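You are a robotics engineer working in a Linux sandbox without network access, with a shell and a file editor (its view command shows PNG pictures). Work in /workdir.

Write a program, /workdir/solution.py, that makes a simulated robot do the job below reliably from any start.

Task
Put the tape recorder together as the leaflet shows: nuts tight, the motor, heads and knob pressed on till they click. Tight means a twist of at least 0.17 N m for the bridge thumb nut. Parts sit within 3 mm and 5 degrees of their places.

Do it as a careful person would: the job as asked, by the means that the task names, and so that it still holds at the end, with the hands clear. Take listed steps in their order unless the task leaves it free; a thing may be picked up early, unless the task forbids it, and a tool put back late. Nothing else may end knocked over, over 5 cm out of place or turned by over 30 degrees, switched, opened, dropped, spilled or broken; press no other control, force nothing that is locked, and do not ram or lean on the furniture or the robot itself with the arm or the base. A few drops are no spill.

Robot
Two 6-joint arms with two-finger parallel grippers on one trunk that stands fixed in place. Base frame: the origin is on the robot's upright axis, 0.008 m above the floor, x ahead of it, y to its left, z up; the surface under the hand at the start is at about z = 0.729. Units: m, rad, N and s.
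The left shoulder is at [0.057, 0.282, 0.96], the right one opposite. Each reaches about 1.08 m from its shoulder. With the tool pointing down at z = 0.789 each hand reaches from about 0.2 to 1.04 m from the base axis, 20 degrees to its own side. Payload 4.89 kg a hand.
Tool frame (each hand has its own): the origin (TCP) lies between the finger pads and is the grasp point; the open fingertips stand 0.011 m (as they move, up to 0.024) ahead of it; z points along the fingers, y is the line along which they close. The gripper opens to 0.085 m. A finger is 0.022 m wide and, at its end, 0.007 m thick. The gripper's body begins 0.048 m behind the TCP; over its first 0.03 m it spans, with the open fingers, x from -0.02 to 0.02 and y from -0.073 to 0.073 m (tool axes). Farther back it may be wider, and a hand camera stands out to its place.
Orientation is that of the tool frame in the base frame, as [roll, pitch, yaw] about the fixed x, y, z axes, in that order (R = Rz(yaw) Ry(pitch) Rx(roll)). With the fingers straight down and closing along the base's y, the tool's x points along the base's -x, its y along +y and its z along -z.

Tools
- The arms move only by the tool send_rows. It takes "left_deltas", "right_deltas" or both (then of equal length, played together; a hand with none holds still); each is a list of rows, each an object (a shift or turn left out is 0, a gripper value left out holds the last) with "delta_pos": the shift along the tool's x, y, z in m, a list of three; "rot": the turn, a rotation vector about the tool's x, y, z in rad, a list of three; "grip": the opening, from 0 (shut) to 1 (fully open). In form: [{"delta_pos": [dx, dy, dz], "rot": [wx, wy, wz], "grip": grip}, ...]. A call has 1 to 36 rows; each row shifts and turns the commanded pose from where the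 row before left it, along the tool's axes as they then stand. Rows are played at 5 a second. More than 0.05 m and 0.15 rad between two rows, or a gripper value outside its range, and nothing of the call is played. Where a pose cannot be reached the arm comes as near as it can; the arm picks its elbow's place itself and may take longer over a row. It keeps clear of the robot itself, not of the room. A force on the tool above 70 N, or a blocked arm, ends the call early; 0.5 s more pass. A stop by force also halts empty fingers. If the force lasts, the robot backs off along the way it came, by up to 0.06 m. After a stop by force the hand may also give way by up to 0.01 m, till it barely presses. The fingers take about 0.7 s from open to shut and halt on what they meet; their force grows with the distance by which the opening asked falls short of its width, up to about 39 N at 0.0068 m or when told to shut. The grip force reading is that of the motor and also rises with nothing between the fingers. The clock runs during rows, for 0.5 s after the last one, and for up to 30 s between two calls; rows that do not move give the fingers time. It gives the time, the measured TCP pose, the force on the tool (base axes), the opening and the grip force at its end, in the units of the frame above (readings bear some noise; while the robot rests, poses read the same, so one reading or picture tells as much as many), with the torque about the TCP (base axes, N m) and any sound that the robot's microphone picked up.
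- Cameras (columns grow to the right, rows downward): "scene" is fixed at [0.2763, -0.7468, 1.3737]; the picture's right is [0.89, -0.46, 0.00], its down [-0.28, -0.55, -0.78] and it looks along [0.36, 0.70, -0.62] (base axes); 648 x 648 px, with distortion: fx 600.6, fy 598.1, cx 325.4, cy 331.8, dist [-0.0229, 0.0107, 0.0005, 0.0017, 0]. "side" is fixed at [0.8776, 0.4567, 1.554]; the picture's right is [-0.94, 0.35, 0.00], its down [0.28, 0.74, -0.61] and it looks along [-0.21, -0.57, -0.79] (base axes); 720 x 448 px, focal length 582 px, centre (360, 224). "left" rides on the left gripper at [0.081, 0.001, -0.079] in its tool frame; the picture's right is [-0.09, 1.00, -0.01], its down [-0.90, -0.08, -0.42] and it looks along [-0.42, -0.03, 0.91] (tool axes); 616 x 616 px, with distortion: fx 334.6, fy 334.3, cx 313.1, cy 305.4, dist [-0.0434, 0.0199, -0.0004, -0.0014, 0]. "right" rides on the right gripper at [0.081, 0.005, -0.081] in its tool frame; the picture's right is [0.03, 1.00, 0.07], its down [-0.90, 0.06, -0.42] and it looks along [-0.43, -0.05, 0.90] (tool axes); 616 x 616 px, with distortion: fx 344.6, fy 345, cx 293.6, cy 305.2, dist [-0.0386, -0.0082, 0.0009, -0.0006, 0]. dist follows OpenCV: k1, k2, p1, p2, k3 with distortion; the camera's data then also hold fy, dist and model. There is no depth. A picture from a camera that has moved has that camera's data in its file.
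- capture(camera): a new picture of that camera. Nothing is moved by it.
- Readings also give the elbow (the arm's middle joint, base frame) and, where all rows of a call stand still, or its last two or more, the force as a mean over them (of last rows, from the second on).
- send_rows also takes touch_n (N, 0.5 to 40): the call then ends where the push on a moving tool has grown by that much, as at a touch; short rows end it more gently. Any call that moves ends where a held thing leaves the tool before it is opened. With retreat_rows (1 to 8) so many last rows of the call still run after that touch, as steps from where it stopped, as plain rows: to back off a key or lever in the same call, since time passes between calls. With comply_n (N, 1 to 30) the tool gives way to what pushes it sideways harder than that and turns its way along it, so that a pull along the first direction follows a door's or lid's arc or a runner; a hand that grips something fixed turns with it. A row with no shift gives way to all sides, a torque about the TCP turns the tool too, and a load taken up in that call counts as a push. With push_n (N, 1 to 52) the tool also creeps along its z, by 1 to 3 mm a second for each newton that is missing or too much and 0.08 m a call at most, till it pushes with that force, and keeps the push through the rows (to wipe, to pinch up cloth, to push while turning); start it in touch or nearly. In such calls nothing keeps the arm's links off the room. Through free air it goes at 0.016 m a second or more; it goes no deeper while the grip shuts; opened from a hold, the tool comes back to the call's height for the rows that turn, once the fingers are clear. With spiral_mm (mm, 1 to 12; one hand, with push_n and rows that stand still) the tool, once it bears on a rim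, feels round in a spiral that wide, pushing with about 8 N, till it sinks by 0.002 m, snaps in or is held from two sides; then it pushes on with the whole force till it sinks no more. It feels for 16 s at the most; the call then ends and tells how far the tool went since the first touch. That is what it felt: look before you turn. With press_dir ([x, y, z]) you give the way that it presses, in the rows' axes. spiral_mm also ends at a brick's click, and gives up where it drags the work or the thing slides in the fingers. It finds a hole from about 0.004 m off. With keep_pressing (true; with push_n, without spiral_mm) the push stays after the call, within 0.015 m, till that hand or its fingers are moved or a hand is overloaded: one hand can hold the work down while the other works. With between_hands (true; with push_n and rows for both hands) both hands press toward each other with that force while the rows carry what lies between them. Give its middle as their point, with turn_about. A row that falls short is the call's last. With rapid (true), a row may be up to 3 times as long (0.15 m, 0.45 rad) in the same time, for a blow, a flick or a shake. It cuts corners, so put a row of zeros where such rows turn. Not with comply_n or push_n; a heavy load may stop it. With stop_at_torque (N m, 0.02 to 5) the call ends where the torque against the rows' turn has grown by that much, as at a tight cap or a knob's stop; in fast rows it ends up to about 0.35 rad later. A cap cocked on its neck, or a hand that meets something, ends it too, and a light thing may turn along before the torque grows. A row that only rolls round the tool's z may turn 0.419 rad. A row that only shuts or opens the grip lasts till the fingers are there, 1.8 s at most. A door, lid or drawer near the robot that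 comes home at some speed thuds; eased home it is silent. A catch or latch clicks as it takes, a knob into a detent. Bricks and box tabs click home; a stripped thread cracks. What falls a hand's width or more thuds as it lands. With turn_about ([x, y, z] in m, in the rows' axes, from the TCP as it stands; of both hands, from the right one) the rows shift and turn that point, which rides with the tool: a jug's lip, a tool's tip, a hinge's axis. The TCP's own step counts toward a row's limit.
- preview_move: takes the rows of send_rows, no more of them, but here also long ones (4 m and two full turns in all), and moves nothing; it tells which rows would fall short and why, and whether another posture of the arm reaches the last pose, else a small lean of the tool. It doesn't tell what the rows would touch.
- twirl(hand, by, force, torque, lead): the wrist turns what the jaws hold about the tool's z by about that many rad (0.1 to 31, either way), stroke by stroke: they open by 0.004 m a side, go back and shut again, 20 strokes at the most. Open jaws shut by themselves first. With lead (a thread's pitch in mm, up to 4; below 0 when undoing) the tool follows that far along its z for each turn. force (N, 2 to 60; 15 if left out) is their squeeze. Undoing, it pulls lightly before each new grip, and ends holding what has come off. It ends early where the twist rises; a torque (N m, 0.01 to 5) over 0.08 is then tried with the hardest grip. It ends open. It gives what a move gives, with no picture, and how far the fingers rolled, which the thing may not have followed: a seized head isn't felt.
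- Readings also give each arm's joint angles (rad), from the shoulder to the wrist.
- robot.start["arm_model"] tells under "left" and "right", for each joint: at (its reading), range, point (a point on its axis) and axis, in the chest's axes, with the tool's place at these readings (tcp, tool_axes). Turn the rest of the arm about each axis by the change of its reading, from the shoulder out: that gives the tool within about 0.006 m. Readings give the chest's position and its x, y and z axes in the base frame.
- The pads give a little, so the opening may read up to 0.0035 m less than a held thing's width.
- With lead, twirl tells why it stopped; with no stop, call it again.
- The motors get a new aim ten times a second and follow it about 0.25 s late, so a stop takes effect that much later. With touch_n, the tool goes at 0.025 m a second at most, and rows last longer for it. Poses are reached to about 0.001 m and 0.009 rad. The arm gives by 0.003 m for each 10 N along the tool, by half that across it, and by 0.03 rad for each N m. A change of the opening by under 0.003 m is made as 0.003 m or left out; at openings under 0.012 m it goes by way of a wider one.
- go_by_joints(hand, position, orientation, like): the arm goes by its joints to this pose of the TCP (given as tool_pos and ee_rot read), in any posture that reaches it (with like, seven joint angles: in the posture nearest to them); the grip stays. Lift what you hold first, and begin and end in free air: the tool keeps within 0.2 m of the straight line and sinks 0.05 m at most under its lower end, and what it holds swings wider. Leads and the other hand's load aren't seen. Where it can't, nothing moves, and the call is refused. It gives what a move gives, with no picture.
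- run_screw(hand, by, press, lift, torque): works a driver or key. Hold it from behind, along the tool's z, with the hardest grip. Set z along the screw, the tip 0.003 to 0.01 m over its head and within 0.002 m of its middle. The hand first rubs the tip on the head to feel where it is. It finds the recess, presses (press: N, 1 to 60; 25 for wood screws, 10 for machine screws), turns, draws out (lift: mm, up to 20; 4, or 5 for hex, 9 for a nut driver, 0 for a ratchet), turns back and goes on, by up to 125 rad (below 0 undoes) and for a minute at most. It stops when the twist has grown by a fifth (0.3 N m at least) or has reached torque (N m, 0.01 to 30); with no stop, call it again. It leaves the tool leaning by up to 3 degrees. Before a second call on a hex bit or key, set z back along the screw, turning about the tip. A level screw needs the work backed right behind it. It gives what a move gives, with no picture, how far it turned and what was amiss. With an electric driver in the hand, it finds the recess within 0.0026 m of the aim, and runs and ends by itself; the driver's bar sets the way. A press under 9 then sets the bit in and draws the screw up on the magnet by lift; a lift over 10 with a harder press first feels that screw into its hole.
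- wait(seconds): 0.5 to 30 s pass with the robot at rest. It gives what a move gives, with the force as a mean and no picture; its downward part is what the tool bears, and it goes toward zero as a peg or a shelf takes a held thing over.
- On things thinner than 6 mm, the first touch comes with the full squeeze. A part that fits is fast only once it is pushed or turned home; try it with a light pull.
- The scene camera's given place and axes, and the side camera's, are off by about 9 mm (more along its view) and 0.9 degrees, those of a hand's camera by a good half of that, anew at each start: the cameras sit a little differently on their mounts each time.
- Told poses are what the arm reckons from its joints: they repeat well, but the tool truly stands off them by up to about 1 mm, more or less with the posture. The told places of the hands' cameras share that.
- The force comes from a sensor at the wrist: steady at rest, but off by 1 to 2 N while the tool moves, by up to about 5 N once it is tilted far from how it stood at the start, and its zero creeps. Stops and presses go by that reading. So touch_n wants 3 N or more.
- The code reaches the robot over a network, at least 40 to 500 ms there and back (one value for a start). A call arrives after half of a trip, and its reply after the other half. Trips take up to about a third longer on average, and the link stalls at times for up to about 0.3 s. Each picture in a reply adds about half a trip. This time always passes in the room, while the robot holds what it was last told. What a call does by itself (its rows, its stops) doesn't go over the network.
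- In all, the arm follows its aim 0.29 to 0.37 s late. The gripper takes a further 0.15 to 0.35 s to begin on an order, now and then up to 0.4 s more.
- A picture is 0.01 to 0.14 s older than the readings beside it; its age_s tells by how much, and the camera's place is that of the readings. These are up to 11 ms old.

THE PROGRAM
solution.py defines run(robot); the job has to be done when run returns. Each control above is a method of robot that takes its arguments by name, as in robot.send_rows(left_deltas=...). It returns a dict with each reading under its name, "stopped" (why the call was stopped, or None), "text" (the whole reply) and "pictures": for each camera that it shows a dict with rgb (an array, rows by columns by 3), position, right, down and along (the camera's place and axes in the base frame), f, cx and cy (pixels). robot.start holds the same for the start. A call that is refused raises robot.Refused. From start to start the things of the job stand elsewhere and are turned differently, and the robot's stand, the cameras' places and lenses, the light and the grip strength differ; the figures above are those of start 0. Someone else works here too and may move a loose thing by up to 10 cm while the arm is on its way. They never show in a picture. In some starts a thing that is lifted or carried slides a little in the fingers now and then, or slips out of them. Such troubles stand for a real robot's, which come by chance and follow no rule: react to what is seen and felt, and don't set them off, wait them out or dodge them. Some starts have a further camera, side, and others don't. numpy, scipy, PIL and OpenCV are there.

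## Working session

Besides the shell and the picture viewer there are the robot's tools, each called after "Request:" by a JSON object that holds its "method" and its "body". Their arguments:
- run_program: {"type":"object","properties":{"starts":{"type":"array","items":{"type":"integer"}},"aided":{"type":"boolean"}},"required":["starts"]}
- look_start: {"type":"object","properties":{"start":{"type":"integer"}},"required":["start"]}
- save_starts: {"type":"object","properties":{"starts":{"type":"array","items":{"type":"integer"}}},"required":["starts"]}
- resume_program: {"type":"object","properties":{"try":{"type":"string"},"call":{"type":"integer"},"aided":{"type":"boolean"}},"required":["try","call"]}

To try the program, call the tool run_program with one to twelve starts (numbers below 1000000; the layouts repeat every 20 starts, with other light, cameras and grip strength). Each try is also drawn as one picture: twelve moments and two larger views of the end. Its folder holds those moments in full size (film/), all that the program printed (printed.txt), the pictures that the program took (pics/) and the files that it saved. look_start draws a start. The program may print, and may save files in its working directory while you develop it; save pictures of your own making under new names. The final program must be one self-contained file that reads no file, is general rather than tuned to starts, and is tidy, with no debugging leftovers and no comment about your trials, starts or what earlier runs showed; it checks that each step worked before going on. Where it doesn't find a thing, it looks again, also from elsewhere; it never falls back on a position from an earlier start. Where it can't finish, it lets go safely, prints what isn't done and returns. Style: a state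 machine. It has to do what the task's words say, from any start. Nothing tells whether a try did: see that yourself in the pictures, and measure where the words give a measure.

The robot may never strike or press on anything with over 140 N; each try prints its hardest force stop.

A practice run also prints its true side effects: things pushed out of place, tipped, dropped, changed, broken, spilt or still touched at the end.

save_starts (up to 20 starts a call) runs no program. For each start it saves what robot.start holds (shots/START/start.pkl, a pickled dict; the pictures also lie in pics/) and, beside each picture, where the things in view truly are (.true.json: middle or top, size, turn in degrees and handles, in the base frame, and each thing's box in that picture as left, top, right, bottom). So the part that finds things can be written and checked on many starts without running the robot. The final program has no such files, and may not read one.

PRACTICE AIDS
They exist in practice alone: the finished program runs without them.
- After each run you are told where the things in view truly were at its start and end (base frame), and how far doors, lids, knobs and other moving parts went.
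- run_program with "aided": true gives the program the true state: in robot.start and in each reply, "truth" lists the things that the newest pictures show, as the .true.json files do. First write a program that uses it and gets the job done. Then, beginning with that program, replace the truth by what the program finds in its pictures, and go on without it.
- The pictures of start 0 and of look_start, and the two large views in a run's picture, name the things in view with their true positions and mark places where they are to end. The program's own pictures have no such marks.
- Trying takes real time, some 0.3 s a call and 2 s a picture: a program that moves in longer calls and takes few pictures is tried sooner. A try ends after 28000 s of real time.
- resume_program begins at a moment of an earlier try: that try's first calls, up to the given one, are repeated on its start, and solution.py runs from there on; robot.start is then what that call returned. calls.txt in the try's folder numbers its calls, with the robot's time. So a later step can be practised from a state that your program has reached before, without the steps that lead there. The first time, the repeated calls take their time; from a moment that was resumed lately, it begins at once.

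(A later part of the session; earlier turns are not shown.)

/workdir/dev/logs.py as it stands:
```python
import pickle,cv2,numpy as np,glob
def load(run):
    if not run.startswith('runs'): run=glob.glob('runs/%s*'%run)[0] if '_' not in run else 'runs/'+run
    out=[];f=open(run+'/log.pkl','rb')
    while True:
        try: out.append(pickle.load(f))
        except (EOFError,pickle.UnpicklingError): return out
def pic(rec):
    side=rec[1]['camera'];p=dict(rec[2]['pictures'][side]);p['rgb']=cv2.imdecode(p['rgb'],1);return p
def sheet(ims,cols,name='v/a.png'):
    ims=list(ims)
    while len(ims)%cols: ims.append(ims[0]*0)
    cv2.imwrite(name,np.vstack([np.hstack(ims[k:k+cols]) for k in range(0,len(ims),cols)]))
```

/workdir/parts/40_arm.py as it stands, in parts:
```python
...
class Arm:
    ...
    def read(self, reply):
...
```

```bash
cd /workdir && cat parts/60_planning.py parts/10_geometry.py
```

```text
# ---------------------------------------------------------------------------------------------------------- planning

HALF_PAD = 0.011
WRIST_RADIUS = 0.065
PICK_PLAY, CRAMPED_PLAY, PUT_PLAY = 0.012, 0.004, 0.006  # how much wider than a part the fingers open
UPRIGHT = 28 * DEG
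SET_DOWN_COST = 3.0
TRAVEL_HEIGHT = 0.095  # of an empty hand above the table; it clears the case's spindles


class Room:
    """The things around the hand as points, and what it costs to stand among them."""

    def __init__(self, bench, without=None):
        self.bench, self.level = bench, bench.level
        points = [bench.boards]
        for thing in bench.things:
            if thing is not without:
                shape = thing.shape
                points += [thing.corners, apply(thing.frame, shape.spots)]
                if thing.kind in (CASE, BRIDGE):
                    grid = np.array([(x, y, 1) for x in np.linspace(-1, 1, 17) for y in np.linspace(-1, 1, 11)])
                    points.append(apply(thing.frame, shape.middles[0] + grid * shape.halves[0]))
        self.points = np.vstack(points)
        before_mat = bench.mat.any(axis=0) & ~np.maximum.accumulate(bench.mat, axis=0)
        unknown = ~bench.bare & ~before_mat & ~bench.footprints(bench.loose, 0.006)
        beside_mat = bench.map_points[::3, ::3][(unknown & (distance_from(bench.mat) > 0.06))[::3, ::3]]
        clutter = [bench.map_points[unknown & bench.mat] + UP * 0.008, beside_mat + UP * 0.04, beside_mat + UP * 0.09]
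        self.clutter = np.vstack([np.vstack(clutter) + UP * bench.level, bench.fringes])

    def tops(self):
        """A map of the highest thing near each place."""
        tops, points = np.full(self.bench.bare.shape, self.level), np.vstack([self.points, self.clutter + UP * 0.025])
        points = points[points[:, 2] < self.level + TRAVEL_HEIGHT]
        np.maximum.at(tops, self.bench.cell(points), points[:, 2])
        return cv2.dilate(tops, cv2.getStructuringElement(cv2.MORPH_ELLIPSE, (9, 9)))

    def raised(self, tool, load=None):
        """The tool pose lifted clear of everything below it. A load, given in the tool's frame, is kept low."""
        points, tops = apply(tool, hand_shape(0.05).edge_points), self.level + TRAVEL_HEIGHT
        if load:
            points = np.vstack([points, apply(tool, load.corners)])
            tops = np.maximum(self.tops[self.bench.cell(points)], self.level + 0.8 * load.shape.height) + 0.012
        return shifted(tool, UP * max(0.0, (tops - points[:, 2]).max()))

    def way(self, arm, goal, hand, load):
        """Poses that lead up and across to above the goal, nearer to the robot where the leaflet is in the way."""
        for detour in np.outer((0, 0.02, 0.05, 0.08, 0.12), UP - X):
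            ends = [self.raised(tool, load) for tool in (arm.tool, goal)]
            line = arm.route(*[shifted(tool, detour) for tool in ends], 0.014 if load else 0.04)
            if load and not detour.any():
                needed = np.array([self.raised(shifted(tool, -UP * TRAVEL_HEIGHT), load)[2, 3] for tool in line])
                needed = cv2.dilate(np.append(needed[:-1], ends[1][2, 3]), np.ones((3, 1))).ravel()
                roof = np.minimum(np.maximum.accumulate(needed), np.maximum.accumulate(needed[::-1])[::-1])
                line = [shifted(tool, UP * (height - tool[2, 3])) for tool, height in zip(line, roof)]
            if all(self.crowding(arm, tool, hand) == 0 for tool in line):
                break
        return [ends[0], *line, ends[1]] if detour.any() else line

    def clearance(self, arm, tool, hand):
        """How near the hand and wrist come to known things; all but the fingers keep a margin besides."""
        wrist = np.array(arm.posture(tool)[1:])
        points = self.points[self.points[:, 2] > apply(tool, hand.edge_points)[:, 2].min() - 0.3 * MM]
        local = apply(inverse(tool), points)
        local = local[(np.abs(local - (0.02, 0, -0.085)) < (0.1, 0.1, 0.13)).all(axis=1)]
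        margins = np.where(hand.halves[:, 1] > 0.01, 0.004, 0)
        return min((hand.distances(local) - margins).min(initial=0.02), wrist[:, 2].min() - self.level - WRIST_RADIUS,
                   np.linalg.norm(points[::3, None] - wrist, axis=2).min(initial=1) - WRIST_RADIUS)

    def crowding(self, arm, tool, hand):
        clearance = self.clearance(arm, tool, hand)
        if clearance < 0:
            return np.inf
        local = apply(inverse(tool), self.clutter)
        local = local[(np.abs(local[:, :2]) < 0.1).all(axis=1)]
        brushed = (hand.distances(local).min(axis=1) < 0.002).sum() \
            + (np.linalg.norm(self.clutter - arm.posture(tool)[2], axis=1) < WRIST_RADIUS).sum()
        return 3 * max(0.0, 1 - clearance / 0.006) ** 2 + 0.4 * np.sqrt(brushed)

    def easiest(self, arm, tools, hand, extra):
        """The cost and the index of the best of some tool poses, with an extra cost for each; None if none will do."""
        efforts = np.array([arm.effort(tool) for tool in tools]) + extra
        best = np.inf, None
        for index in efforts.argsort():
            if efforts[index] >= best[0]:
                break
            cost = efforts[index] + self.crowding(arm, tools[index], hand)
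            if cost < best[0]:
                best = cost, index
        return best


@dataclass
class Grasp:
    """A way to hold a part: the tool in the part's frame, and the part's direction that is up when it is put down."""
    tool: np.ndarray
    width: float
    top: np.ndarray
    cost: float

    def hand(self, play):
        return hand_shape(self.width, self.width + play)


@dataclass
class Plan:
    """One carry of a part: to its seat, or to a place on the mat from where that is easier."""
    cost: float
    arm: Arm = None
    grasp: Grasp = None
    pick: np.ndarray = None
    play: float = 0.0
    put: np.ndarray = None
    to_seat: bool = False


def piece_width(shape, piece, way):
    return 2 * shape.halves[piece] @ (X if shape.is_round[piece] else np.abs(np.rint(way)))


def grasp_at(shape, tip, axes, top, cost, piece=0):
    width = piece_width(shape, piece, axes[:, 1])
    return Grasp(pose(tip - axes[:, 2] * tip_reach(width), axes), width, top, cost)


def top_grasps(part):
    """Grasps from above for a part that stands upright."""
    yaws = (0,) if part.kind.is_round else (0, np.pi / part.kind.spins)
    leans, shifts = ((0,), (0, -12, 12, -24, 24)) if part.kind is BRIDGE else ((0, 15, -15, 30, -30), (0, -4, 4))
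    for yaw, lean, shift in itertools.product(yaws, leans, shifts):
        rise = HALF_PAD * np.sin(lean * DEG)
        tip = turn(UP * yaw) @ (rise + shift * MM, 0, abs(rise) + part.kind.tips * part.shape.size)
        cost = abs(lean) / 15 + 0.8 * abs(shift) / max(shifts) + 0.5 * abs(np.sin(yaw))
        if not (lean and shift):
            yield grasp_at(part.shape, tip, tool_axes(yaw, lean * DEG), UP, cost)
            if part.kind is FLYWHEEL:
                yield grasp_at(part.shape, tip + UP * 0.018, tool_axes(yaw, lean * DEG), UP, cost + 1.5, piece=1)


def side_grasps(part):
    """Slanting grasps by which a quarter turn of the hand stands up a part that lies, or lays down one that is upside down."""
    shape, up = part.shape, part.frame[2, :3]
    ledge = part.kind.ledge * shape.size
    if part.tilt > 150 * DEG:
        swing, goals = np.pi / 2, [turn(UP * yaw) @ X for yaw in full_circle(8 if part.kind.is_round else 4)]
    else:
        swing, goals = min(part.tilt, 100 * DEG), [UP]
    for goal, low, yaw in itertools.product(goals, np.array((41, 33, 25)) * DEG, (0, np.pi)):
        across = unit(np.cross(up, goal))
        top, lean = turn(across * swing) @ up, low if yaw else low - swing
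        axes = np.column_stack([np.cross(across, up), across, up]) @ tool_axes(yaw, lean)
        floors = (shape.edge_points @ up).min(), ledge or (shape.edge_points @ top).min()
        depths = [max(floor + MM + HALF_PAD * abs(axes[:, 0] @ way), (ledge + 0.007) * way[2] - 0.004)
                  for floor, way in zip(floors, (up, top))]
        tip = np.linalg.solve([up, top, across], [*depths, across @ shape.middle])
        if swing - low < 60 * DEG < swing and (part.kind.is_round or np.abs(across).max() > 0.97):
            yield grasp_at(shape, tip, axes, top, abs(abs(lean) - swing / 2))


def steep_grasps(part):
    """Grasps from above that only move a part, however it lies: across one of its pieces, or end to end."""
    shape, up = part.shape, part.frame[2, :3]
    holds = [(shape.middle, UP, shape.height, 1)] if part.kind.is_round else []
    for piece in np.flatnonzero(shape.solid):
        ways = [unit(np.cross(up, UP) + 1e-6 * X)] if shape.is_round[piece] else np.eye(3)
        holds += [(shape.middles[piece], way, piece_width(shape, piece, way), min(piece, 1)) for way in ways]
    for (middle, way, width, cost), yaw, lean in itertools.product(holds, (0, np.pi), (0, 20 * DEG, -20 * DEG)):
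        if abs(way @ up) < 0.6 and 0.004 < width < FULL_GAP - PICK_PLAY:
            along = unit(np.cross(way, up))
            axes = np.column_stack([along, way, np.cross(along, way)]) @ tool_axes(yaw, lean)
            corner = np.abs(up @ axes[:, :2]) @ (HALF_PAD, width / 2 + 0.012)
            deepest = min((middle @ up - (shape.edge_points @ up).min() - MM - corner) / -(axes[:, 2] @ up), 0.01)
            for depth, shift in itertools.product({deepest, min(deepest, 2 * MM)}, (0, -0.005, 0.005)):
                tool = pose(middle + axes @ (shift, 0, depth - tip_reach(width)), axes)
                inside = hand_shape(width).distances(apply(inverse(tool), shape.edge_points)).min() < -0.3 * MM
                if depth > 0 and not inside:
                    yield Grasp(tool, width, up, cost + abs(lean) + 100 * (abs(shift) + deepest - depth + apart(middle, UP) / 3))


class Planner:
    """Chooses the arm, the grasp and the turn of the hand for a part's next carry."""

    def __init__(self, bench, arms, part, seat):
        self.bench, self.arms, self.part, self.seat = bench, arms, part, seat
        self.room, self.spots = Room(bench, part), bench.roomy_spots(part)
        self.seat_costs = {arm: min(self.reach(arm, seat, grasp, PUT_PLAY)[0] + grasp.cost for grasp in top_grasps(part))
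                           for arm in arms}

    def reach(self, arm, frame, grasp, play, shunned=()):
        """The cost and the tool's pose for holding the part in a pose; one that stands may be spun."""
        spins = full_circle(self.part.kind.spins if frame[2, 2] > np.cos(UPRIGHT) else 1)
        tools = [frame @ pose(axes=turn(UP * spin)) @ grasp.tool for spin in spins]
        extra = [sum(2 for other in shunned if apart(tool[:3, 3], other[:3, 3]) < 0.008
                     and abs(tool[:3, 1] @ other[:3, 1]) > 0.8) for tool in tools]
        cost, index = self.room.easiest(arm, tools, grasp.hand(play), extra)
        return cost, tools[index or 0]

    def pick(self, arm, grasp, cost, shunned):
        """The start of a plan: how the part is picked up, with the fingers less open where it is cramped."""
        plans = []
        for play, extra in ((PICK_PLAY, 0), (CRAMPED_PLAY, 1.5)):
            reach_cost, tool = self.reach(arm, self.part.frame, grasp, play, shunned)
            plans.append(Plan(cost + extra + reach_cost, arm, grasp, tool, play))
        return min(plans, key=lambda plan: plan.cost)

    def onward(self, frame):
        """What the rest of the way to the seat would cost from a pose on the mat."""
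        part = self.part.at(frame)
        if part.tilt < UPRIGHT:
            above = pose(part.middle + UP * 0.02, tool_axes(0))
            return min(arm.effort(above) + self.seat_costs[arm] for arm in self.arms)
        picks = [self.reach(arm, frame, grasp, PICK_PLAY)[0] + grasp.cost for arm in self.arms for grasp in side_grasps(part)]
        return min(picks, default=1) + round(part.tilt / (np.pi / 2)) * SET_DOWN_COST + min(self.seat_costs.values())

    def set_down(self, arm, grasp, limit=np.inf):
        """The cost and the tool's pose for setting the part down on the mat, with what it costs from there on."""
        axes = Rotation.align_vectors([UP], [grasp.top])[0].as_matrix()
        least = round(angle_between(grasp.top, UP) / (np.pi / 2)) * SET_DOWN_COST + min(self.seat_costs.values())
        frames = [resting_pose(self.part.shape, turn(UP * yaw) @ axes, spot)
                  for spot in self.spots for yaw in full_circle(12)]
        efforts = [arm.effort(frame @ grasp.tool) + apart(frame[:3, 3], self.part.middle) for frame in frames]
        best = np.inf, None
        for index in np.argsort(efforts):
            if efforts[index] + least + 0.3 >= min(best[0], limit):
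                break
            frame, tool = frames[index], frames[index] @ grasp.tool
            covered = self.bench.footprints([self.part.at(frame)]) & ~self.bench.bare
            cost = efforts[index] + self.room.crowding(arm, tool, grasp.hand(PICK_PLAY)) + np.sqrt(covered.sum())
            free = self.part.shape.distances(apply(inverse(frame), self.room.points)).min() > 0.008
            if free and cost + least < min(best[0], limit):
                best = min(best, (cost + self.onward(frame), tool), key=lambda entry: entry[0])
        return best

    def plan(self, current_arm, shunned):
        """The cheapest plan; its cost is infinite if there is none. Picks like the shunned ones cost more."""
        upright, best, picks = self.part.tilt < UPRIGHT, Plan(np.inf), []
        grasps = [(grasp, upright) for grasp in (top_grasps if upright else side_grasps)(self.part)]
        for (grasp, fits), arm in itertools.product(grasps + [(grasp, False) for grasp in steep_grasps(self.part)], self.arms):
            cost = grasp.cost + 0.3 * (arm is not current_arm)
            if cost + (0 if fits else SET_DOWN_COST) < best.cost:
                pick = self.pick(arm, grasp, cost, shunned)
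                put_cost, put = self.reach(arm, self.seat, grasp, PUT_PLAY) if fits else (np.inf, None)
                picks.append(pick)
                if pick.cost + put_cost < best.cost:
                    best = replace(pick, cost=pick.cost + put_cost, put=put, to_seat=True)
        for pick in sorted(picks, key=lambda plan: plan.cost + plan.grasp.top @ self.part.frame[2, :3] * SET_DOWN_COST):
            cost = pick.cost + SET_DOWN_COST
            put_cost, put = self.set_down(pick.arm, pick.grasp, best.cost - cost) if cost < best.cost else (np.inf, None)
            if cost + put_cost < best.cost:
                best = replace(pick, cost=cost + put_cost, put=put)
        return best
"""Assembles the tape recorder in the order of its leaflet.

Every part is known as a few cylinders and boxes. Their outlines are fitted to the pictures of the hand cameras, which
gives each pose; the job itself is the state machine at the end of this file.
"""
import functools
import itertools
from collections import Counter
from dataclasses import dataclass, replace
from enum import Enum, auto

import cv2
import numpy as np
from scipy.spatial import cKDTree
from scipy.spatial.transform import Rotation

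MM = 0.001
DEG = np.pi / 180
X, Y, UP = np.eye(3)


# ---------------------------------------------------------------------------------------------------------- geometry

def pose(position=(0, 0, 0), axes=np.eye(3)):
    result = np.eye(4)
    result[:3, :3] = axes
    result[:3, 3] = position
    return result


def turn(vector):
    """The rotation matrix of a rotation vector."""
    return cv2.Rodrigues(np.asarray(vector, float))[0]


def turn_vector(axes):
    return Rotation.from_matrix(axes).as_rotvec()


def inverse(frame):
    return np.linalg.inv(frame)


def apply(frame, points):
    return np.asarray(points) @ frame[:3, :3].T + frame[:3, 3]


def shifted(frame, shift):
    return pose(frame[:3, 3] + shift, frame[:3, :3])


def spun(frame, angle):
    """The frame turned about the upright through its origin."""
    return pose(frame[:3, 3], turn(UP * angle) @ frame[:3, :3])


def unit(vectors):
    return vectors / np.maximum(np.linalg.norm(vectors, axis=-1, keepdims=True), 1e-12)


def heading(vector):
    return np.arctan2(vector[1], vector[0])


def wrapped(angle):
    return (angle + np.pi) % (2 * np.pi) - np.pi


def angle_between(first, second):
    return np.arccos(np.clip(unit(first) @ unit(second), -1, 1))


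def apart(first, second):
    """The level distance of two points."""
    return np.hypot(first[0] - second[0], first[1] - second[1])


def full_circle(count):
    return np.arange(count) * 2 * np.pi / count


def tool_yaw(tool):
    return wrapped(heading(tool[:3, 1]) - np.pi / 2)


def tool_axes(yaw, lean=0.0):
    """The tool pointing down with its camera looking toward yaw; a positive lean tips the fingers that way too."""
    return turn(UP * yaw) @ turn(-Y * lean) @ np.diag([-1.0, 1.0, -1.0])
```

```bash
cd /workdir && cat runs/018_start14/trace.txt | cut -c1-260 | head -40; echo; cat dev/calls.py; cat dev/tail.py; cat dev/off.py
```

```text
0 t15 motor FIND_CASE>CALIBRATE: 
12 t92 motor CALIBRATE>TAKE_STOCK: s0.29; s0.32
70 t92 motor TAKE_STOCK>CHOOSE: stock 16 empt 0.77 flyw 0.70 thum 0.69 idle 0.68 play 0.66 knob 0.62 full 0.59 plat 0.58 eras 0.55 plat 0.54 thum 0.53 brid 0.53 pinc 0.53 tape 0.50 moto 0.38 tape 0.37
70 t92 motor CHOOSE>INSPECT: 
70 t132 motor INSPECT>GRASP: loc s0.52 (-0.3 -0.1 0.1) tilt 83 turn 0; plan 3.2 left mat g0.0 lean 42>41 1s TRUE (-1.1 0.2 -0.9) t82 y0
78 t151 motor GRASP>SET_DOWN: fit moto (-0.2 0.4 -0.1) <0.2 -0.1 -0.2>; s0.30 TRUE (-1.1 -0.3 7.1) t82 y0
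86 t161 motor SET_DOWN>INSPECT: sink 4.2T TRUE (-0.9 -0.2 -0.8) t0 y0
91 t172 motor INSPECT>GRASP: loc s0.43 (-0.4 -0.8 -0.1) tilt 1 turn 60; plan 0.4 right seat g0.0 lean 1>0 0s TRUE (-0.6 0.7 -0.7) t0 y0
99 t194 motor GRASP>AIM: fit moto (0.2 1.6 0.0) <-0.0 -0.1 -0.0>; s0.44 TRUE (0.4 -1.6 7.4) t0 y0
109 t209 motor AIM>INSERT: case (-0.4 1.3 -0.1) 0.2 s0.75 ; case (-0.0 0.0 0.1) 0.0 s0.75 ; held s0.49 (0.0 -0.0 0.1) TRUE (0.7 -1.3 -0.7) t1 y0
119 t222 motor INSERT>CHECK: settle2 (0.3 0.1 -0.5); sink 2.9; push15 dz-0.1 F[-5. -2. 15.]; push22 dz-0.1 F[-7. -3. 21.]; push30 dz-0.4 F[-6. -3. 29.] TRUE (0.3 -0.6 -0.2) t0 y0
127 t233 motor CHECK>PRESS: case (-0.3 -0.3 -0.1) -0.0 s0.65 ; fit moto (0.2 0.1 1.0) <-0.6 0.9 0.0>; s0.50 TRUE (1.1 -0.3 -0.7) t0 y0
135 t251 motor PRESS>CHECK: sink 3.9T; push15 dz-0.2 F[-5. -2. 15.]; push25 dz-0.1 F[-8. -3. 26.]; push35 dz-0.1 F[-10.  -4.  35.]; HEARD snap; push50 dz-0.9 F[-14.  -5.  48.] CLICK TRUE (0.1 -0.3 -1.7) t0 y0
144 t261 motor CHECK>CHOOSE: case (0.1 0.2 -0.1) -0.0 s0.66 ; fit moto (-0.0 0.1 0.1) <-0.4 0.5 0.0>; s0.57
152 t261 flywheel CHOOSE>INSPECT: 
152 t279 flywheel INSPECT>GRASP: loc s0.67 (0.3 -0.0 0.1) tilt 0 turn 0; plan 2.1 left seat g2.0 lean 30>30 0s TRUE (-0.6 0.3 -0.9) t0 y0
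162 t296 flywheel GRASP>AIM: fit flyw (0.4 0.0 -0.2) <0.0 0.2 0.0>; s0.75 TRUE (-0.2 -0.8 7.2) t0 y0
170 t311 flywheel AIM>INSERT: case (0.4 -0.9 0.2) 0.0 s0.48 ; case (0.3 -0.3 -0.1) -0.2 s0.56 ; held s0.70 (0.2 -0.3 0.2) TRUE (0.1 0.1 -0.8) t1 y0
179 t317 flywheel INSERT>CHECK: settle1 (0.3 -0.3 -0.6); sink 3.0 TRUE (1.1 -0.2 -0.4) t0 y0
182 t325 flywheel CHECK>RECOVER: REACH left hand ou row 6 (row 6: joint 3 at its end (1 is at the shoulder); short by 0.001 m and 0.105 rad) TRUE (1.1 -0.2 -0.4) t0 y0
188 t327 flywheel RECOVER>CHECK:  TRUE (1.1 -0.2 -0.4) t0 y0
189 t334 flywheel CHECK>RECOVER: REACH left hand ou row 5 (row 5: joint 3 at its end (1 is at the shoulder); short by 0.001 m and 0.052 rad) TRUE (1.1 -0.2 -0.4) t0 y0
195 t335 flywheel RECOVER>CHECK:  TRUE (1.1 -0.2 -0.4) t0 y0
196 t343 flywheel CHECK>RECOVER: REACH left hand ou row 6 (row 6: joint 3 at its end (1 is at the shoulder); short by 0.001 m and 0.105 rad) TRUE (1.1 -0.2 -0.4) t0 y0
202 t344 flywheel RECOVER>CHECK:  TRUE (1.1 -0.2 -0.4) t0 y0
203 t351 flywheel CHECK>RECOVER: REACH left hand ou row 5 (row 5: joint 3 at its end (1 is at the shoulder); short by 0.001 m and 0.052 rad) TRUE (1.1 -0.2 -0.4) t0 y0
209 t353 flywheel RECOVER>CHECK:  TRUE (1.1 -0.2 -0.4) t0 y0
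210 t360 flywheel CHECK>RECOVER: REACH left hand ou row 5 (row 5: joint 3 at its end (1 is at the shoulder); short by 0.001 m and 0.052 rad) TRUE (1.1 -0.2 -0.4) t0 y0
216 t361 flywheel RECOVER>CHECK:  TRUE (1.1 -0.2 -0.4) t0 y0
217 t368 flywheel CHECK>RECOVER: REACH left hand ou row 5 (row 5: joint 3 at its end (1 is at the shoulder); short by 0.001 m and 0.07 rad) TRUE (1.1 -0.2 -0.4) t0 y0
223 t370 flywheel RECOVER>CHECK:  TRUE (1.1 -0.2 -0.4) t0 y0
224 t377 flywheel CHECK>RECOVER: REACH left hand ou row 5 (row 5: joint 3 at its end (1 is at the shoulder); short by 0.001 m and 0.052 rad) TRUE (1.1 -0.2 -0.4) t0 y0
230 t379 flywheel RECOVER>CHECK:  TRUE (1.1 -0.2 -0.4) t0 y0
231 t386 flywheel CHECK>RECOVER: REACH left hand ou row 6 (row 6: joint 3 at its end (1 is at the shoulder); short by 0.001 m and 0.105 rad) TRUE (1.1 -0.2 -0.4) t0 y0
237 t387 flywheel RECOVER>CHECK:  TRUE (1.1 -0.2 -0.4) t0 y0
238 t394 flywheel CHECK>RECOVER: REACH left hand ou row 5 (row 5: joint 3 at its end (1 is at the shoulder); short by 0.001 m and 0.07 rad) TRUE (1.1 -0.2 -0.4) t0 y0
244 t396 flywheel RECOVER>CHECK:  TRUE (1.1 -0.2 -0.4) t0 y0
245 t403 flywheel CHECK>RECOVER: REACH left hand ou row 5 (row 5: joint 3 at its end (1 is at the shoulder); short by 0.001 m and 0.052 rad) TRUE (1.1 -0.2 -0.4) t0 y0
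251 t404 flywheel RECOVER>CHECK:  TRUE (1.1 -0.2 -0.4) t0 y0
252 t412 flywheel CHECK>RECOVER: REACH left hand ou row 6 (row 6: joint 3 at its end (1 is at the shoulder); short by 0.001 m and 0.105 rad) TRUE (1.1 -0.2 -0.4) t0 y0

import sys
exec(open('dev/logs.py').read())
from scipy.spatial.transform import Rotation
np.set_printoptions(precision=1,suppress=True,linewidth=200)
L=load(sys.argv[1]);side='right'
for rng in sys.argv[2:]:
  a,b=map(int,rng.split('-'))
  for i in range(a+1,min(b+1,len(L))):
    n,k,r=L[i]
    if n=='capture': print(i,'capture');continue
    if 'refused' in r: print(i,n,r);continue
    s=''
    for sd in('left','right'):
        if sd+'_deltas' in k:
            side=sd;rows=k[sd+'_deltas'];R=Rotation.from_euler('xyz',r[sd+'_ee_rot']).as_matrix()
            s='%s%d d%s r%s g%s'%(sd[0],len(rows),R@np.sum([x.get('delta_pos',[0,0,0]) for x in rows],0)*1000,np.degrees(np.sum([x.get('rot',[0,0,0]) for x in rows],0)),[round(x['grip']*85,1) for x in rows if 'grip' in x])
    R=Rotation.from_euler('xyz',r[side+'_ee_rot']).as_matrix()
    print(i,s or n,*['%s=%s'%(x[:5],v) for x,v in k.items() if 'deltas' not in x and x!='press_dir'],'->',np.array(r[side+'_tool_pos'])*1000,np.degrees([R[0,2],R[1,2],np.arctan2(-R[0,1],R[1,1])]),'F',np.array(r[side+'_ft_force']),'Tz%.2f'%r[side+'_wrist_torque'][2],'gap %.1f %.0fN'%(r[side+'_finger_gap']*1000,r[side+'_finger_force']),(r['stopped'] or '')[:30],r.get('heard') or '')


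import pickle, sys, time, traceback
np.set_printoptions(precision=1, suppress=True, linewidth=250)
_NAMES={'case':CASE,'head bridge':BRIDGE,'flywheel':FLYWHEEL,'motor':MOTOR,'platter':PLATTER,'nut':NUT,'guide':GUIDE,'knob':KNOB,'idler':IDLER,'pinch':ROLLER,'erase':ERASE_HEAD,'play':PLAY_HEAD,'full':FULL_REEL,'empty':EMPTY_REEL}
_KINDS={k.name:k for k in _NAMES.values()}
def snapshot(j,state):
    b=j.bench;T=lambda L:[(t.kind.name,t.frame.copy()) for t in L];p=j.plan
    return dict(state=state.name,level=b.level,scale=b.scale,bare=np.packbits(b.bare),mat=np.packbits(b.mat),boards=b.boards.astype(np.float16),fringes=b.fringes.astype(np.float16),assembly=T(b.assembly),loose=T(b.loose),decoys=T(b.decoys),
        arms=[(a.camera_fix,a.mat_colour,a.held_gap,a.clicked) for a in j.arms],arm=j.arms.index(j.arm),steps=[LEAFLET.index(s) for s in j.steps],part=b.loose.index(j.part) if j.part in b.loose else None,
        plan=p and p.arm and (p.cost,j.arms.index(p.arm),vars(p.grasp).copy(),p.pick,p.play,p.put,p.to_seat),extra={k:v for k,v in vars(j).items() if k not in('robot','bench','arms','arm','steps','tries','views','part','plan')})
def restore(j,s):
    b=j.bench;b.level,b.scale,b.boards=s['level'],s['scale'],s['boards'].astype(float);b.fringes=s.get('fringes',s['boards'][:0]).astype(float);U=lambda x:np.unpackbits(x)[:b.bare.size].reshape(b.bare.shape)>0;b.bare,b.mat=U(s['bare']),U(s['mat'])
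    for k in('assembly','loose','decoys'): setattr(b,k,[Thing(_KINDS[n],b.shape(_KINDS[n]),f.copy()) for n,f in s[k]])
    for a,v in zip(j.arms,s['arms']): a.camera_fix,a.mat_colour,a.held_gap,a.clicked=v
    j.arm=j.arms[s['arm']];j.steps=[LEAFLET[i] for i in s['steps']];j.part=None if s['part'] is None else b.loose[s['part']];vars(j).update(s['extra'])
    if s['plan']: c,a,g,*r=s['plan'];j.plan=Plan(c,j.arms[a],Grasp(**g),*(r if len(r)==4 else (r[0],.012,*r[1:])))
    return State[s['state']]
NOTES=[]
def note(*a): NOTES.append(' '.join(str(x) for x in a))
def mm(v): return '('+' '.join('%.1f'%(1000*x) for x in v)+')'
def dg(R): return '<'+' '.join('%.1f'%x for x in turn_vector(R[:3,:3])/DEG)+'>'
def wrap(owner,name,before=None,after=None):
    get,put=(owner.get,owner.__setitem__) if isinstance(owner,dict) else (lambda n:getattr(owner,n),lambda n,f:setattr(owner,n,f))
    f=get(name)
    def g(*a,**k):
        m=before(*a,**k) if before else None
        r=f(*a,**k)
        if after: after(r,m,*a,**k)
        return r
    put(name,g)
def instrument(G):
    caller=lambda:sys._getframe(3).f_code.co_name
    def fitted(r,m,t,views,*a,**k):
        c=caller()
        if c in('aim','grasp','check','feel_load'):
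            R=(views[-1].tool if views and c!='check' else np.eye(4))[:3,:3];note('fit',t.kind.name[:4],mm(R.T@(t.middle-m.middle)),dg(R.T@t.frame[:3,:3]@m.frame[:3,:3].T@R))
    wrap(G,'fit',lambda t,*a,**k:t.at(t.frame.copy()),fitted)
    wrap(G,'grade',None,lambda r,m,*a,**k:caller() in('grasp','check','calibrate','aim') and note('s%.2f'%r.score))
    wrap(G,'in_fingers',None,lambda r,m,t,v:note('held s%.2f'%r[0],mm(v.tool[:3,:3].T@(r[1].middle-t.middle))))
    wrap(G,'locate',None,lambda r,m,t,*a:note('loc s%.2f'%r.score,mm(r.middle-t.middle),'tilt %.0f'%(r.tilt/DEG),'turn %.0f'%(np.linalg.norm(turn_vector(r.frame[:3,:3]@t.frame[:3,:3].T))/DEG)))
    wrap(Bench,'track_case',lambda j,*a:j.case.frame.copy(),lambda r,m,j,v,bl=():note('case',mm((j.case.frame-m)[:3,3]),'%.1f'%(turn_vector(m[:3,:3].T@j.case.frame[:3,:3])[2]/DEG),'s%.2f'%support(j.assembly,v,bl),'' if r else 'LOST'))
    wrap(Planner,'plan',lambda *a:time.process_time(),lambda p,m,s,*a:note('plan %.1f'%p.cost,*([p.arm.side,'seat' if p.to_seat else 'mat','g%.1f'%p.grasp.cost,'lean %.0f>%.0f'%(np.arccos(-p.pick[2,2])/DEG,np.arccos(min(1,-p.put[2,2]))/DEG)] if p.arm else []),'%.0fs'%(time.process_time()-m)))
    wrap(Arm,'sink',None,lambda r,m,a,*x,**k:note('sink %.1f%s'%(r*1000,'T' if a.stopped else '')))
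    wrap(Arm,'settle',lambda a,g:a.robot.count,lambda r,m,a,g:note('settle%d'%(a.robot.count-m),mm((a.tool-g)[:3,3])))
    def sent(r,z,a,rows,**k):
        if 'push_n' in k: note('%s%d dz%.1f F%s%s'%('spiral' if 'spiral_mm' in k else 'push',k['push_n'],(a.tool[2,3]-z)*1000,a.force.round(0),' CLICK' if a.clicked else ''))
        if 'torque' in a.stopped or k.get('stop_at_torque',0)>.15: note('tq%.2f%s@%d'%(k['stop_at_torque'],'!' if a.stopped else '-',a.robot.count))
        if a.stopped and not any(w in a.stopped for w in('as was asked','torque grew','it sank')): note('STOP',a.stopped[:90])
    wrap(Arm,'send',lambda a,*x,**k:a.tool[2,3],sent)
    def heard(a,reply):
        if reply.get('heard'): note('HEARD',reply['heard'])
        for k,v in reply.items():
            if 'out of reach' in k or 'block' in k: note('REACH',k[:12],v)
        if 'left the tool' in (reply['stopped'] or ''): note('SLIP',np.round(reply[a.side+'_tool_pos'],3).tolist())
    wrap(Arm,'read',heard)
    wrap(Bench,'take_stock',lambda b,*a:len(b.loose),lambda r,n,b,w,*a:w and note('stock',len(w),*['%s %.2f%s'%(t.kind.name[:4],t.score,'' if len(w)>2 else mm(t.middle)+' t%.0f'%(t.tilt/DEG)) for t in b.loose[n:]]))
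    wrap(Bench,'seek',lambda b,*a:(len(b.loose),time.process_time()),lambda r,n,b,*a:note('seek %.0fs'%(time.process_time()-n[1]),*['%.2f%s t%.0f'%(t.score,mm(t.middle-UP*b.level),t.tilt/DEG) for t in b.loose[n[0]:]]))
def against_truth(j):
    truth=getattr(j.robot,'truth',None);p=j.part
    ts=[t for t in truth or [] if p and next((k for n,k in _NAMES.items() if n in t['name']),None) is p.kind]
    if ts:
        t=min(ts,key=lambda t:apart(t['centre'],p.middle));return ' TRUE %s t%d y%d'%(mm(np.array(t['centre'])-p.middle),t['tilt'],wrapped(t['yaw']*DEG-heading(p.frame[:3,0]))/DEG if not p.kind.is_round else 0)
    return ''
def run(robot):
    robot=Recorder(robot);instrument(Job.run.__globals__);j=Job(robot);state=State.FIND_CASE;out=open('trace.txt','w');snaps=open('snaps.pkl','wb');odd=[]
    if RESUME: state=restore(j,pickle.loads(RESUME))
    try:
        while state is not State.END:
            n=robot.count;pickle.dump((n,snapshot(j,state)),snaps);snaps.flush();name=j.steps[0].kind.name if j.steps else '-';robot.truth=None
            nxt=j.advance(state)
            print('%d t%.0f %s %s>%s:'%(n,robot.time,name,state.name,nxt.name),'; '.join(NOTES)+against_truth(j),file=out,flush=True)
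            if nxt.name in('HUNT','RECOVER','PRESS') or nxt.name=='INSPECT' and state.name not in('CHOOSE','SET_DOWN') or nxt.name=='TAKE_STOCK' and state.name!='CALIBRATE': odd.append('%s:%s>%s%s'%(name,state.name,nxt.name,'(slip)' if 'SLIP' in ' '.join(NOTES) else ''))
            NOTES.clear();state=nxt
            if len(LEAFLET)-len(j.steps)>=UNTIL and state is State.CHOOSE: state=State.LEAVE
    except Exception:
        print(NOTES,traceback.format_exc()[-700:],file=out,flush=True);print(traceback.format_exc()[-400:])
    print('left',len(j.steps),'t%.0f'%robot.time,' '.join('%s*%d'%x if x[1]>1 else x[0] for x in Counter(odd).items()))
import os;os.environ['OMP_NUM_THREADS']='1';os.environ['OPENBLAS_NUM_THREADS']='1'
import glob,sys,time
exec(open('dev/logs.py').read())
for _f in sorted(glob.glob('parts/*.py')): exec(compile(open(_f).read(),_f,'exec'))
np.set_printoptions(precision=2,suppress=True,linewidth=200)
SURVEYS=sorted(glob.glob('runs/00[67]_start*'),key=lambda r:int(r.split('start')[1]))
NAMES={'case':CASE,'head bridge':BRIDGE,'flywheel':FLYWHEEL,'motor':MOTOR,'platter':PLATTER,'nut':NUT,'guide':GUIDE,'knob':KNOB,'idler':IDLER,'pinch':ROLLER,'erase':ERASE_HEAD,'play':PLAY_HEAD,'full':FULL_REEL,'empty':EMPTY_REEL}
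class Fake:
    def __init__(s,start): s.start=start
def replay(run):
    L=load(run);rb=Fake(L[0][2]);arms={s:Arm(rb,s) for s in('left','right')};views=[];truth=[]
    for i,r in enumerate(L):
        if 'refused' in r[2]: continue
        for t in r[2].get('truth') or []:
            if not any(u['name']==t['name'] and apart(u['centre'],t['centre'])<.01 for u in truth): truth.append(t)
        if r[0]=='capture':
            p=pic(r);v=View(p,arms[r[1]['camera']],4*MM);v.raw=p['rgb'];v.call=i;v.truth=r[2].get('truth');views.append(v)
        elif 'left_tool_pos' in r[2]:
            for a in arms.values(): a.read(r[2])
    return arms,views,truth
def kind_of(t): return next((k for n,k in NAMES.items() if n in t['name']),None)
def true_scale(truth): return [t for t in truth if 'case' in t['name']][0]['size'][0]/.232
def true_frame(t,s):
    k=kind_of(t);R=turn(UP*t['yaw']*DEG)
    if k is MOTOR: R=turn(UP*(t['yaw']-90)*DEG)@turn(X*t['tilt']*DEG)
    elif k in(ERASE_HEAD,PLAY_HEAD): R=R@turn(X*t['tilt']*DEG)
    return pose(np.array(t['centre'])-R@Shape(k.pieces,s).middle,R)
def draw(thing,v,size=400,pad=12,blockers=(),text='',margin=4*MM):
    v.finger_margin=margin;p,sl,off,w=edge_terms(thing,v,2,blockers);uv=v.project(p);al=v.project(thing.outline(v.eye)[0])
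    c=(al.min(0)+al.max(0))/2;r=(al.max(0)-al.min(0)).max()/2+pad;s=size/2/r
    M=np.array([[-s,0,size/2+s*c[0]],[0,-s,size/2+s*c[1]]])
    im=cv2.warpAffine(v.raw[:,:,::-1].copy(),M,(size,size),flags=cv2.INTER_CUBIC);im=(255*(im/255.)**.75).astype(np.uint8)
    for q,x in zip(uv@M[:,:2].T+M[:,2],w*EDGE_NOISE**2): cv2.circle(im,tuple(np.round(q*16).astype(int)),18,(0,255,0) if x>.3 else (255,0,255),-1,cv2.LINE_AA,4)
    cv2.putText(im,text,(3,14),0,.5,(0,0,0),3);cv2.putText(im,text,(3,14),0,.5,(0,255,255),1)
    return im
def setup(run):
    arms,views,truth=replay(run);F,sc,cal=pickle.load(open('dev/calib.pkl','rb'))[run]
    for k,a in arms.items(): a.camera_fix=cal[k][0];learn_mat_colour(a,views,F[2,3])
    return arms,views,truth,Thing(CASE,Shape(CASE.pieces,sc),F),sc
def measure_dims(kind,G,pieces,frame,sc,views,blockers=(),free=(2,2,2,3,3,3),sig=1.,reaches=(3,3,2,2,2,2),margin=4*MM):
    keys=list(G);vals=np.zeros(6+len(keys));first=frame
    for reach in reaches:
        P={k:G[k]+d for k,d in zip(keys,vals[6:])};sh=Shape(pieces(P),sc);shs=[Shape(pieces(dict(P,**{k:P[k]+1e-4})),sc) for k in keys];terms=[]
        for v in views:
            eye=apply(inverse(frame),v.eye);p,w=sh.edges(eye);W=apply(frame,p);ok=~sh.hides(p,eye)&v.shows(W,margin)&in_sight(W,v.eye,blockers)
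            sl,off,wt=v.measure(W[ok],w[ok]@frame[:3,:3].T,reach)
            J=[((apply(frame,s2.edges(eye)[0])-W)[ok]*sl).sum(1)/1e-4 if len(s2.edges(eye)[0])==len(p) else 0*off for s2 in shs]
            terms.append((np.column_stack([motion_columns(W[ok],sl,first),*J]),off,wt))
        vals=solve(terms,vals,np.r_[np.array(free)*np.repeat((MM,DEG),3),[sig]*len(keys)]);frame=first@motion(vals)
    return P,Thing(kind,sh,frame)
KINDS={k.name:k for k in NAMES.values()}
def bench_of(n):
    b=Bench();b.level,b.scale,b.bare,b.mat,(b.boards,b.fringes),T=pickle.load(open('dev/bench%s.pkl'%n,'rb'))
    T=[Thing(KINDS[k],b.shape(KINDS[k]),f) for k,f in T];b.assembly=T[:1];b.loose=T[1:];return b
def srun(n): return next(r for r in SURVEYS if r.endswith('start%s'%n))
exec(open('dev/tail.py').read().split('NOTES=[]')[0])
def snaps(run):
    f=open('runs/%s/snaps.pkl'%run,'rb');out=[]
    try:
        while True: out.append(pickle.load(f))
    except (EOFError,pickle.UnpicklingError): return out
class Run:
    def __init__(s,run): s.name=run;s.L=load(run);s.S=snaps(run);s.T=open('runs/%s/trace.txt'%run).read().split('\n')
    def job(s,call=None,index=None):
        """The job as it stood at a call, and the views taken in the state that began there."""
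        i=index if index is not None else max(k for k,(n,x) in enumerate(s.S) if n==call);call=s.S[i][0];end=s.S[i+1][0] if i+1<len(s.S) else len(s.L)-1
        j=Job(Fake(s.L[0][2]));restore(j,s.S[i][1]);return j,s.views(j,call,end)
    def views(s,j,a,b):
        V=[];held=[x.held_gap for x in j.arms]
        for x in j.arms: x.held_gap=None
        for i in range(max(a-1,0),b+1):
            r=s.L[i]
            if r[0]=='capture' and i>a: p=pic(r);v=View(p,j.arms[r[1]['camera']=='right'],4*MM);v.raw=p['rgb'];v.call=i;v.truth=r[2].get('truth');V.append(v)
            elif r[0]!='capture' and 'left_tool_pos' in r[2]:
                for x in j.arms: x.read(r[2])
        for x,h in zip(j.arms,held): x.held_gap=h
        return V
```

```bash
cd /workdir && python dev/calls.py 018_start14 179-196; cat > /tmp/a.py <<'E'
exec(open('dev/logs.py').read())
L=load('018_start14')
for i in (186,187,188):
    r=L[i][2]
    print(i,r.get('left_joint angles'),r.get('left_elbow'),r['text'][:900] if i==188 else '')
m=L[0][2]['arm_model']['left'];print(m['range'],m['at'])
print(np.round(m['point'],3).tolist(),np.round(m['axis'],3).tolist())
E
python /tmp/a.py; grep -c REACH runs/01[78]*/trace.txt; grep -h REACH runs/01[78]*/trace.txt | grep -v 'flywheel CHECK' | cut -c1-220 | head -20
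```

```text
180 l1 d[ 1.3 -0.4 -5.6] r[0.  0.3 0.2] g[] -> [ 860.9 -116.8  805.9] [ 26.7  -9.9 -20.3] F [ 1.4 -0.1 -4.2] Tz-0.02 gap 52.4 31N  
181 l6 d[  0.   -0.  -17.2] r[-0. -0.  0.] g[] touch=8 -> [ 860.3 -116.8  791.7] [ 26.8 -10.  -20.3] F [0.1 0.8 1.6] Tz-0.03 gap 52.4 31N  
182 l1 d[0. 0. 0.] r[0. 0. 0.] g[58.4] -> [ 860.4 -116.8  791.7] [ 26.7  -9.9 -20.3] F [ 1.5  0.2 -0.9] Tz-0.04 gap 58.0 0N  
183 l5 d[-0.   0.  60.3] r[0. 0. 0.] g[] -> [ 860.3 -116.7  849.7] [ 26.7  -9.9 -20.3] F [ 1.4 -0.2 -1.7] Tz-0.01 gap 58.0 0N  
184 l2 d[-8.6  8.  14.6] r[4.1 9.8 8.8] g[85.0] -> [ 849.6 -109.9  862.8] [ 16.6  -9.9 -30.1] F [ 1.3  0.  -0.9] Tz-0.02 gap 85.2 0N  
185 wait secon=0.5 -> [ 849.5 -109.9  862.8] [ 16.6  -9.9 -30.1] F [ 1.  -0.1 -1.1] Tz-0.01 gap 85.2 0N  
186 capture
187 l1 d[ 0. -0.  0.] r[-0.  0.  0.] g[] -> [ 849.5 -109.9  862.8] [ 16.6  -9.9 -30.1] F [ 1.3 -0.1 -1. ] Tz-0.03 gap 85.2 0N  
188 l18 d[13.3 15.3 -1.8] r[   0.    39.3 -132.4] g[85.0] -> [ 849.  -101.   860.7] [9.  0.7 8.1] F [0.6 0.  0.1] Tz0.00 gap 85.2 0N  
189 l3 d[-0.1  0.  20. ] r[-0.  0.  0.] g[] -> [ 847.5 -100.2  880.2] [9.2 0.5 7.9] F [-0.4 -0.5 -0.5] Tz0.01 gap 85.2 0N  
190 l1 d[-0. -0. -0.] r[-0. -0. -0.] g[] -> [ 847.4 -100.1  880.1] [9.2 0.5 7.9] F [ 0.  -0.9 -0.3] Tz0.01 gap 85.2 0N  
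191 l5 d[ -0.4  -9.6 -17.2] r[  8.8 -10.5  36.8] g[85.0] -> [ 850.6 -110.6  863.7] [ 16.7  -9.5 -30.1] F [ 0.2  0.2 -0.7] Tz0.00 gap 85.2 0N  
192 wait secon=0.5 -> [ 850.7 -110.5  863.4] [ 16.7  -9.4 -30. ] F [ 0.3  0.  -1.2] Tz0.00 gap 85.2 0N  
193 capture
194 l1 d[0. 0. 0.] r[ 0. -0.  0.] g[] -> [ 850.7 -110.5  863.5] [ 16.7  -9.4 -30. ] F [ 0.4  0.1 -1.1] Tz0.01 gap 85.2 0N  
195 l18 d[13.7 15.4 -2.2] r[   0.7   39.7 -132.4] g[85.0] -> [ 850.8 -102.9  860.9] [9.6 0.7 4.7] F [-0.4 -0.5 -0.6] Tz0.03 gap 85.2 0N  
196 l3 d[-0. -0. 20.] r[0. 0. 0.] g[] -> [ 848.7 -101.4  880.8] [9.7 0.7 4.5] F [-0.1  0.1 -0.7] Tz-0.03 gap 85.2 0N  
186 None None 
187 [0.442, 1.122, 0.0, 0.674, 2.138, 1.538, -0.077] [0.403, 0.25, 1.144] 
188 [0.463, 1.384, 0.0, 0.066, 1.587, 1.651, 0.599] [0.431, 0.2279, 1.0392] time: 325.3
left_tool_pos: [0.849, -0.101, 0.8607]
left_ee_rot: [-3.131, 0.157, -2.999]
left_ft_force: [0.6, 0.0, 0.1]
left_wrist_torque: [-0.01, 0.09, 0.0]
left_finger_gap: 0.0852
left_finger_force: 0.0
left_joint angles: [0.463, 1.384, 0.0, 0.066, 1.587, 1.651, 0.599]
left_elbow: [0.431, 0.2279, 1.0392]
left hand out of reach, approached as far as the arm can: row 6 (row 6: joint 3 at its end (1 is at the shoulder); short by 0.001 m and 0.105 rad)
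right_tool_pos: [0.401, -0.4494, 1.0363]
right_ee_rot: [-3.14, -0.003, 3.141]
right_ft_force: [-0.3, 0.0, 0.3]
right_wrist_torque: [0.0, -0.06, 0.01]
right_finger_gap: 0.0852
right_finger_force: 0.1
right_joint angles: [-0.485, -0.41, 0.0, 2.164, 1.751, 1.574, -0.485]
right_elbow: [-0.0871, -0.3349, 1.35]
left joints allow a turn about the tool's z of: [3.491, -2.443]
chest position: [-0.0001, 0.0, 0.9602]
chest axes: [[1.0, 0.0, 0.0], [0.0, 
[[-2.96706, 2.96706], [-1.65806, 1.95477], [0.0, 0.0], [0.03491, 2.86234], [-1.15192, 4.76475], [-2.96706, 2.96706], [-3.05433, 3.05433]] [0.32009, 0.17226, 0.0, 1.57254, 1.74515, 1.5694, 0.3194]
[[0.06, 0.42, 0.0], [0.017, 0.289, 0.0], [0.017, 0.289, 0.0], [0.127, 0.39, 0.419], [0.493, 0.269, 0.351], [0.454, 0.148, 0.351], [0.548, 0.117, 0.251]] [[0.0, 0.0, -1.0], [0.315, 0.949, 0.0], [0.0, 0.0, 0.0], [0.315, 0.949, 0.0], [-0.315, -0.949, 0.0], [0.949, -0.315, 0.0], [0.0, 0.001, 1.0]]
runs/017_start10/trace.txt:2
runs/017_start11/trace.txt:1
runs/017_start3/trace.txt:0
runs/017_start9/trace.txt:1
runs/018_start13/trace.txt:0
runs/018_start14/trace.txt:20
runs/018_start15/trace.txt:4
runs/018_start17/trace.txt:0
runs/018_start19/trace.txt:0
runs/018_start3/trace.txt:0
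runs/018_start4/trace.txt:0
runs/018_start7/trace.txt:1
86 t163 motor SET_DOWN>INSPECT: REACH left hand ou row 14 (row 14: joint 3 at its end (1 is at the shoulder); short by 0.001 m and 0.07 rad); REACH left hand ou row 1 (row 1: joint 3 at its end (1 is at the shoulder); sh
621 t1271 erase head GRASP>INSPECT: REACH right hand o row 9 (row 9: the arm would meet the robot's body; short by 0.001 m and 0.052 rad); REACH right hand o row 1 (row 1: the arm would meet the robot's body; short by 0.
139 t240 flywheel GRASP>AIM: REACH left hand ou row 8 (row 8: joint 3 at its end (1 is at the shoulder); short by 0.003 m and 0.14 rad); REACH left hand ou row 2 (row 2: joint 3 at its end (1 is at the shoulder); short b
949 t2134 empty reel INSPECT>GRASP: REACH right hand o row 9 (row 9: joint 3 at its end (1 is at the shoulder); short by 0.002 m and 0.14 rad); loc s0.49 (1.5 0.9 0.1) tilt 1 turn 0; plan 1.3 right seat g1.0 lean 14>15 0
553 t1346 play head HUNT>RECOVER: REACH right hand o row 12 (row 12: joint 3 at its end (1 is at the shoulder); short by 0.006 m and 0.14 rad)
559 t1348 play head RECOVER>CHOOSE: REACH right hand o row 3 (row 3: joint 3 at its end (1 is at the shoulder); short by 0.007 m and 0.0 rad)
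954 t2647 play head HUNT>RECOVER: REACH left hand ou row 5 (row 5: joint 3 at its end (1 is at the shoulder); short by 0.001 m and 0.07 rad)
964 t2648 play head RECOVER>CHOOSE: REACH left hand ou row 3 (row 3: joint 3 at its end (1 is at the shoulder); short by 0.007 m and 0.0 rad)
99 t227 motor GRASP>SET_DOWN: REACH left hand ou row 19 (row 19: joint 3 at its end (1 is at the shoulder); short by 0.002 m and 0.07 rad); fit moto (-0.2 0.2 -0.1) <0.1 -0.1 -0.2>; s0.30 TRUE (0.6 -0.3 7.4) t82 y0
```

```bash
cd /workdir && grep -n "play" runs/018_start15/trace.txt | cut -c1-250 | head -30
```

```text
3:70 t113 motor TAKE_STOCK>CHOOSE: stock 16 knob 0.75 flyw 0.69 empt 0.68 thum 0.68 full 0.68 plat 0.67 pinc 0.66 idle 0.64 plat 0.63 thum 0.62 eras 0.58 brid 0.51 tape 0.43 tape 0.43 moto 0.39 play 0.30
59:515 t1228 play head CHOOSE>INSPECT: 
60:515 t1235 play head INSPECT>HUNT: loc s0.00 (0.0 0.0 0.0) tilt 91 turn 0 TRUE (-183.4 -98.7 -1.4) t90 y-130
61:517 t1258 play head HUNT>CHOOSE: case (0.0 0.0 0.0) 0.0 s0.00 LOST; seek 2s 0.40(1108.1 -114.6 6.2) t90
62:529 t1258 play head CHOOSE>INSPECT: 
63:529 t1258 play head INSPECT>HUNT: loc s0.00 (0.0 0.0 0.0) tilt 90 turn 0
64:529 t1278 play head HUNT>CHOOSE: case (0.0 0.0 0.0) 0.0 s0.00 LOST; seek 26s 0.33(986.5 -162.4 10.2) t87
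65:541 t1278 play head CHOOSE>INSPECT: 
66:541 t1329 play head INSPECT>HUNT: loc s0.19 (0.9 -4.3 5.7) tilt 21 turn 108 TRUE (-122.5 -69.6 -3.8) t90 y-157
67:553 t1346 play head HUNT>RECOVER: REACH right hand o row 12 (row 12: joint 3 at its end (1 is at the shoulder); short by 0.006 m and 0.14 rad)
68:559 t1348 play head RECOVER>CHOOSE: REACH right hand o row 3 (row 3: joint 3 at its end (1 is at the shoulder); short by 0.007 m and 0.0 rad)
69:560 t1348 play head CHOOSE>TAKE_STOCK: 
70:560 t1446 play head TAKE_STOCK>CHOOSE: case (-0.1 0.6 -0.2) 0.3 s0.61 ; stock 8 empt 0.71 knob 0.68 full 0.68 eras 0.62 tape 0.45 tape 0.40 pinc 0.38 play 0.30; seek 33s 0.53(656.5 52.9 52.2) t81
71:618 t1446 play head CHOOSE>INSPECT: 
72:618 t1499 play head INSPECT>HUNT: loc s0.17 (0.3 0.1 -0.3) tilt 82 turn 2 TRUE (207.5 -284.9 -45.9) t90 y-43
73:630 t1530 play head HUNT>CHOOSE: case (0.4 -0.5 0.1) -0.1 s0.62 ; seek 61s 0.36(655.1 -78.8 8.0) t112
74:642 t1530 play head CHOOSE>INSPECT: 
75:642 t1584 play head INSPECT>HUNT: loc s0.05 (-11.4 4.6 9.8) tilt 83 turn 158 TRUE (208.9 -153.2 -1.6) t90 y-41
76:654 t1618 play head HUNT>CHOOSE: case (-0.1 -0.2 0.1) 0.0 s0.66 ; seek 55s 0.31(642.9 36.8 48.6) t90
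77:666 t1618 play head CHOOSE>INSPECT: 
78:666 t1673 play head INSPECT>HUNT: loc s0.15 (-2.2 -2.7 -6.8) tilt 164 turn 76 TRUE (221.1 -268.8 -42.3) t90 y46
79:678 t1704 play head HUNT>CHOOSE: case (-0.2 0.1 0.0) 0.0 s0.60 ; seek 67s 0.26(662.0 -34.7 51.7) t134
80:690 t1704 play head CHOOSE>INSPECT: 
81:690 t1757 play head INSPECT>HUNT: loc s0.18 (-1.3 7.8 6.9) tilt 165 turn 54 TRUE (202.0 -197.3 -45.4) t90 y127
82:702 t1787 play head HUNT>CHOOSE: case (0.3 -0.0 -0.3) -0.1 s0.59 ; seek 59s 0.29(657.0 34.1 47.8) t73
83:714 t1787 play head CHOOSE>INSPECT: 
84:714 t1840 play head INSPECT>HUNT: loc s0.04 (0.0 -0.9 -0.1) tilt 71 turn 2 TRUE (207.0 -266.1 -41.5) t90 y56
85:726 t1870 play head HUNT>CHOOSE: case (0.0 0.1 0.1) 0.1 s0.62 ; seek 66s 0.26(680.5 -45.6 38.5) t57
86:738 t1870 play head CHOOSE>INSPECT: 
87:738 t1924 play head INSPECT>HUNT: loc s0.16 (13.0 -11.5 -5.9) tilt 14 turn 67 TRUE (183.5 -186.4 -32.2) t90 y14
```

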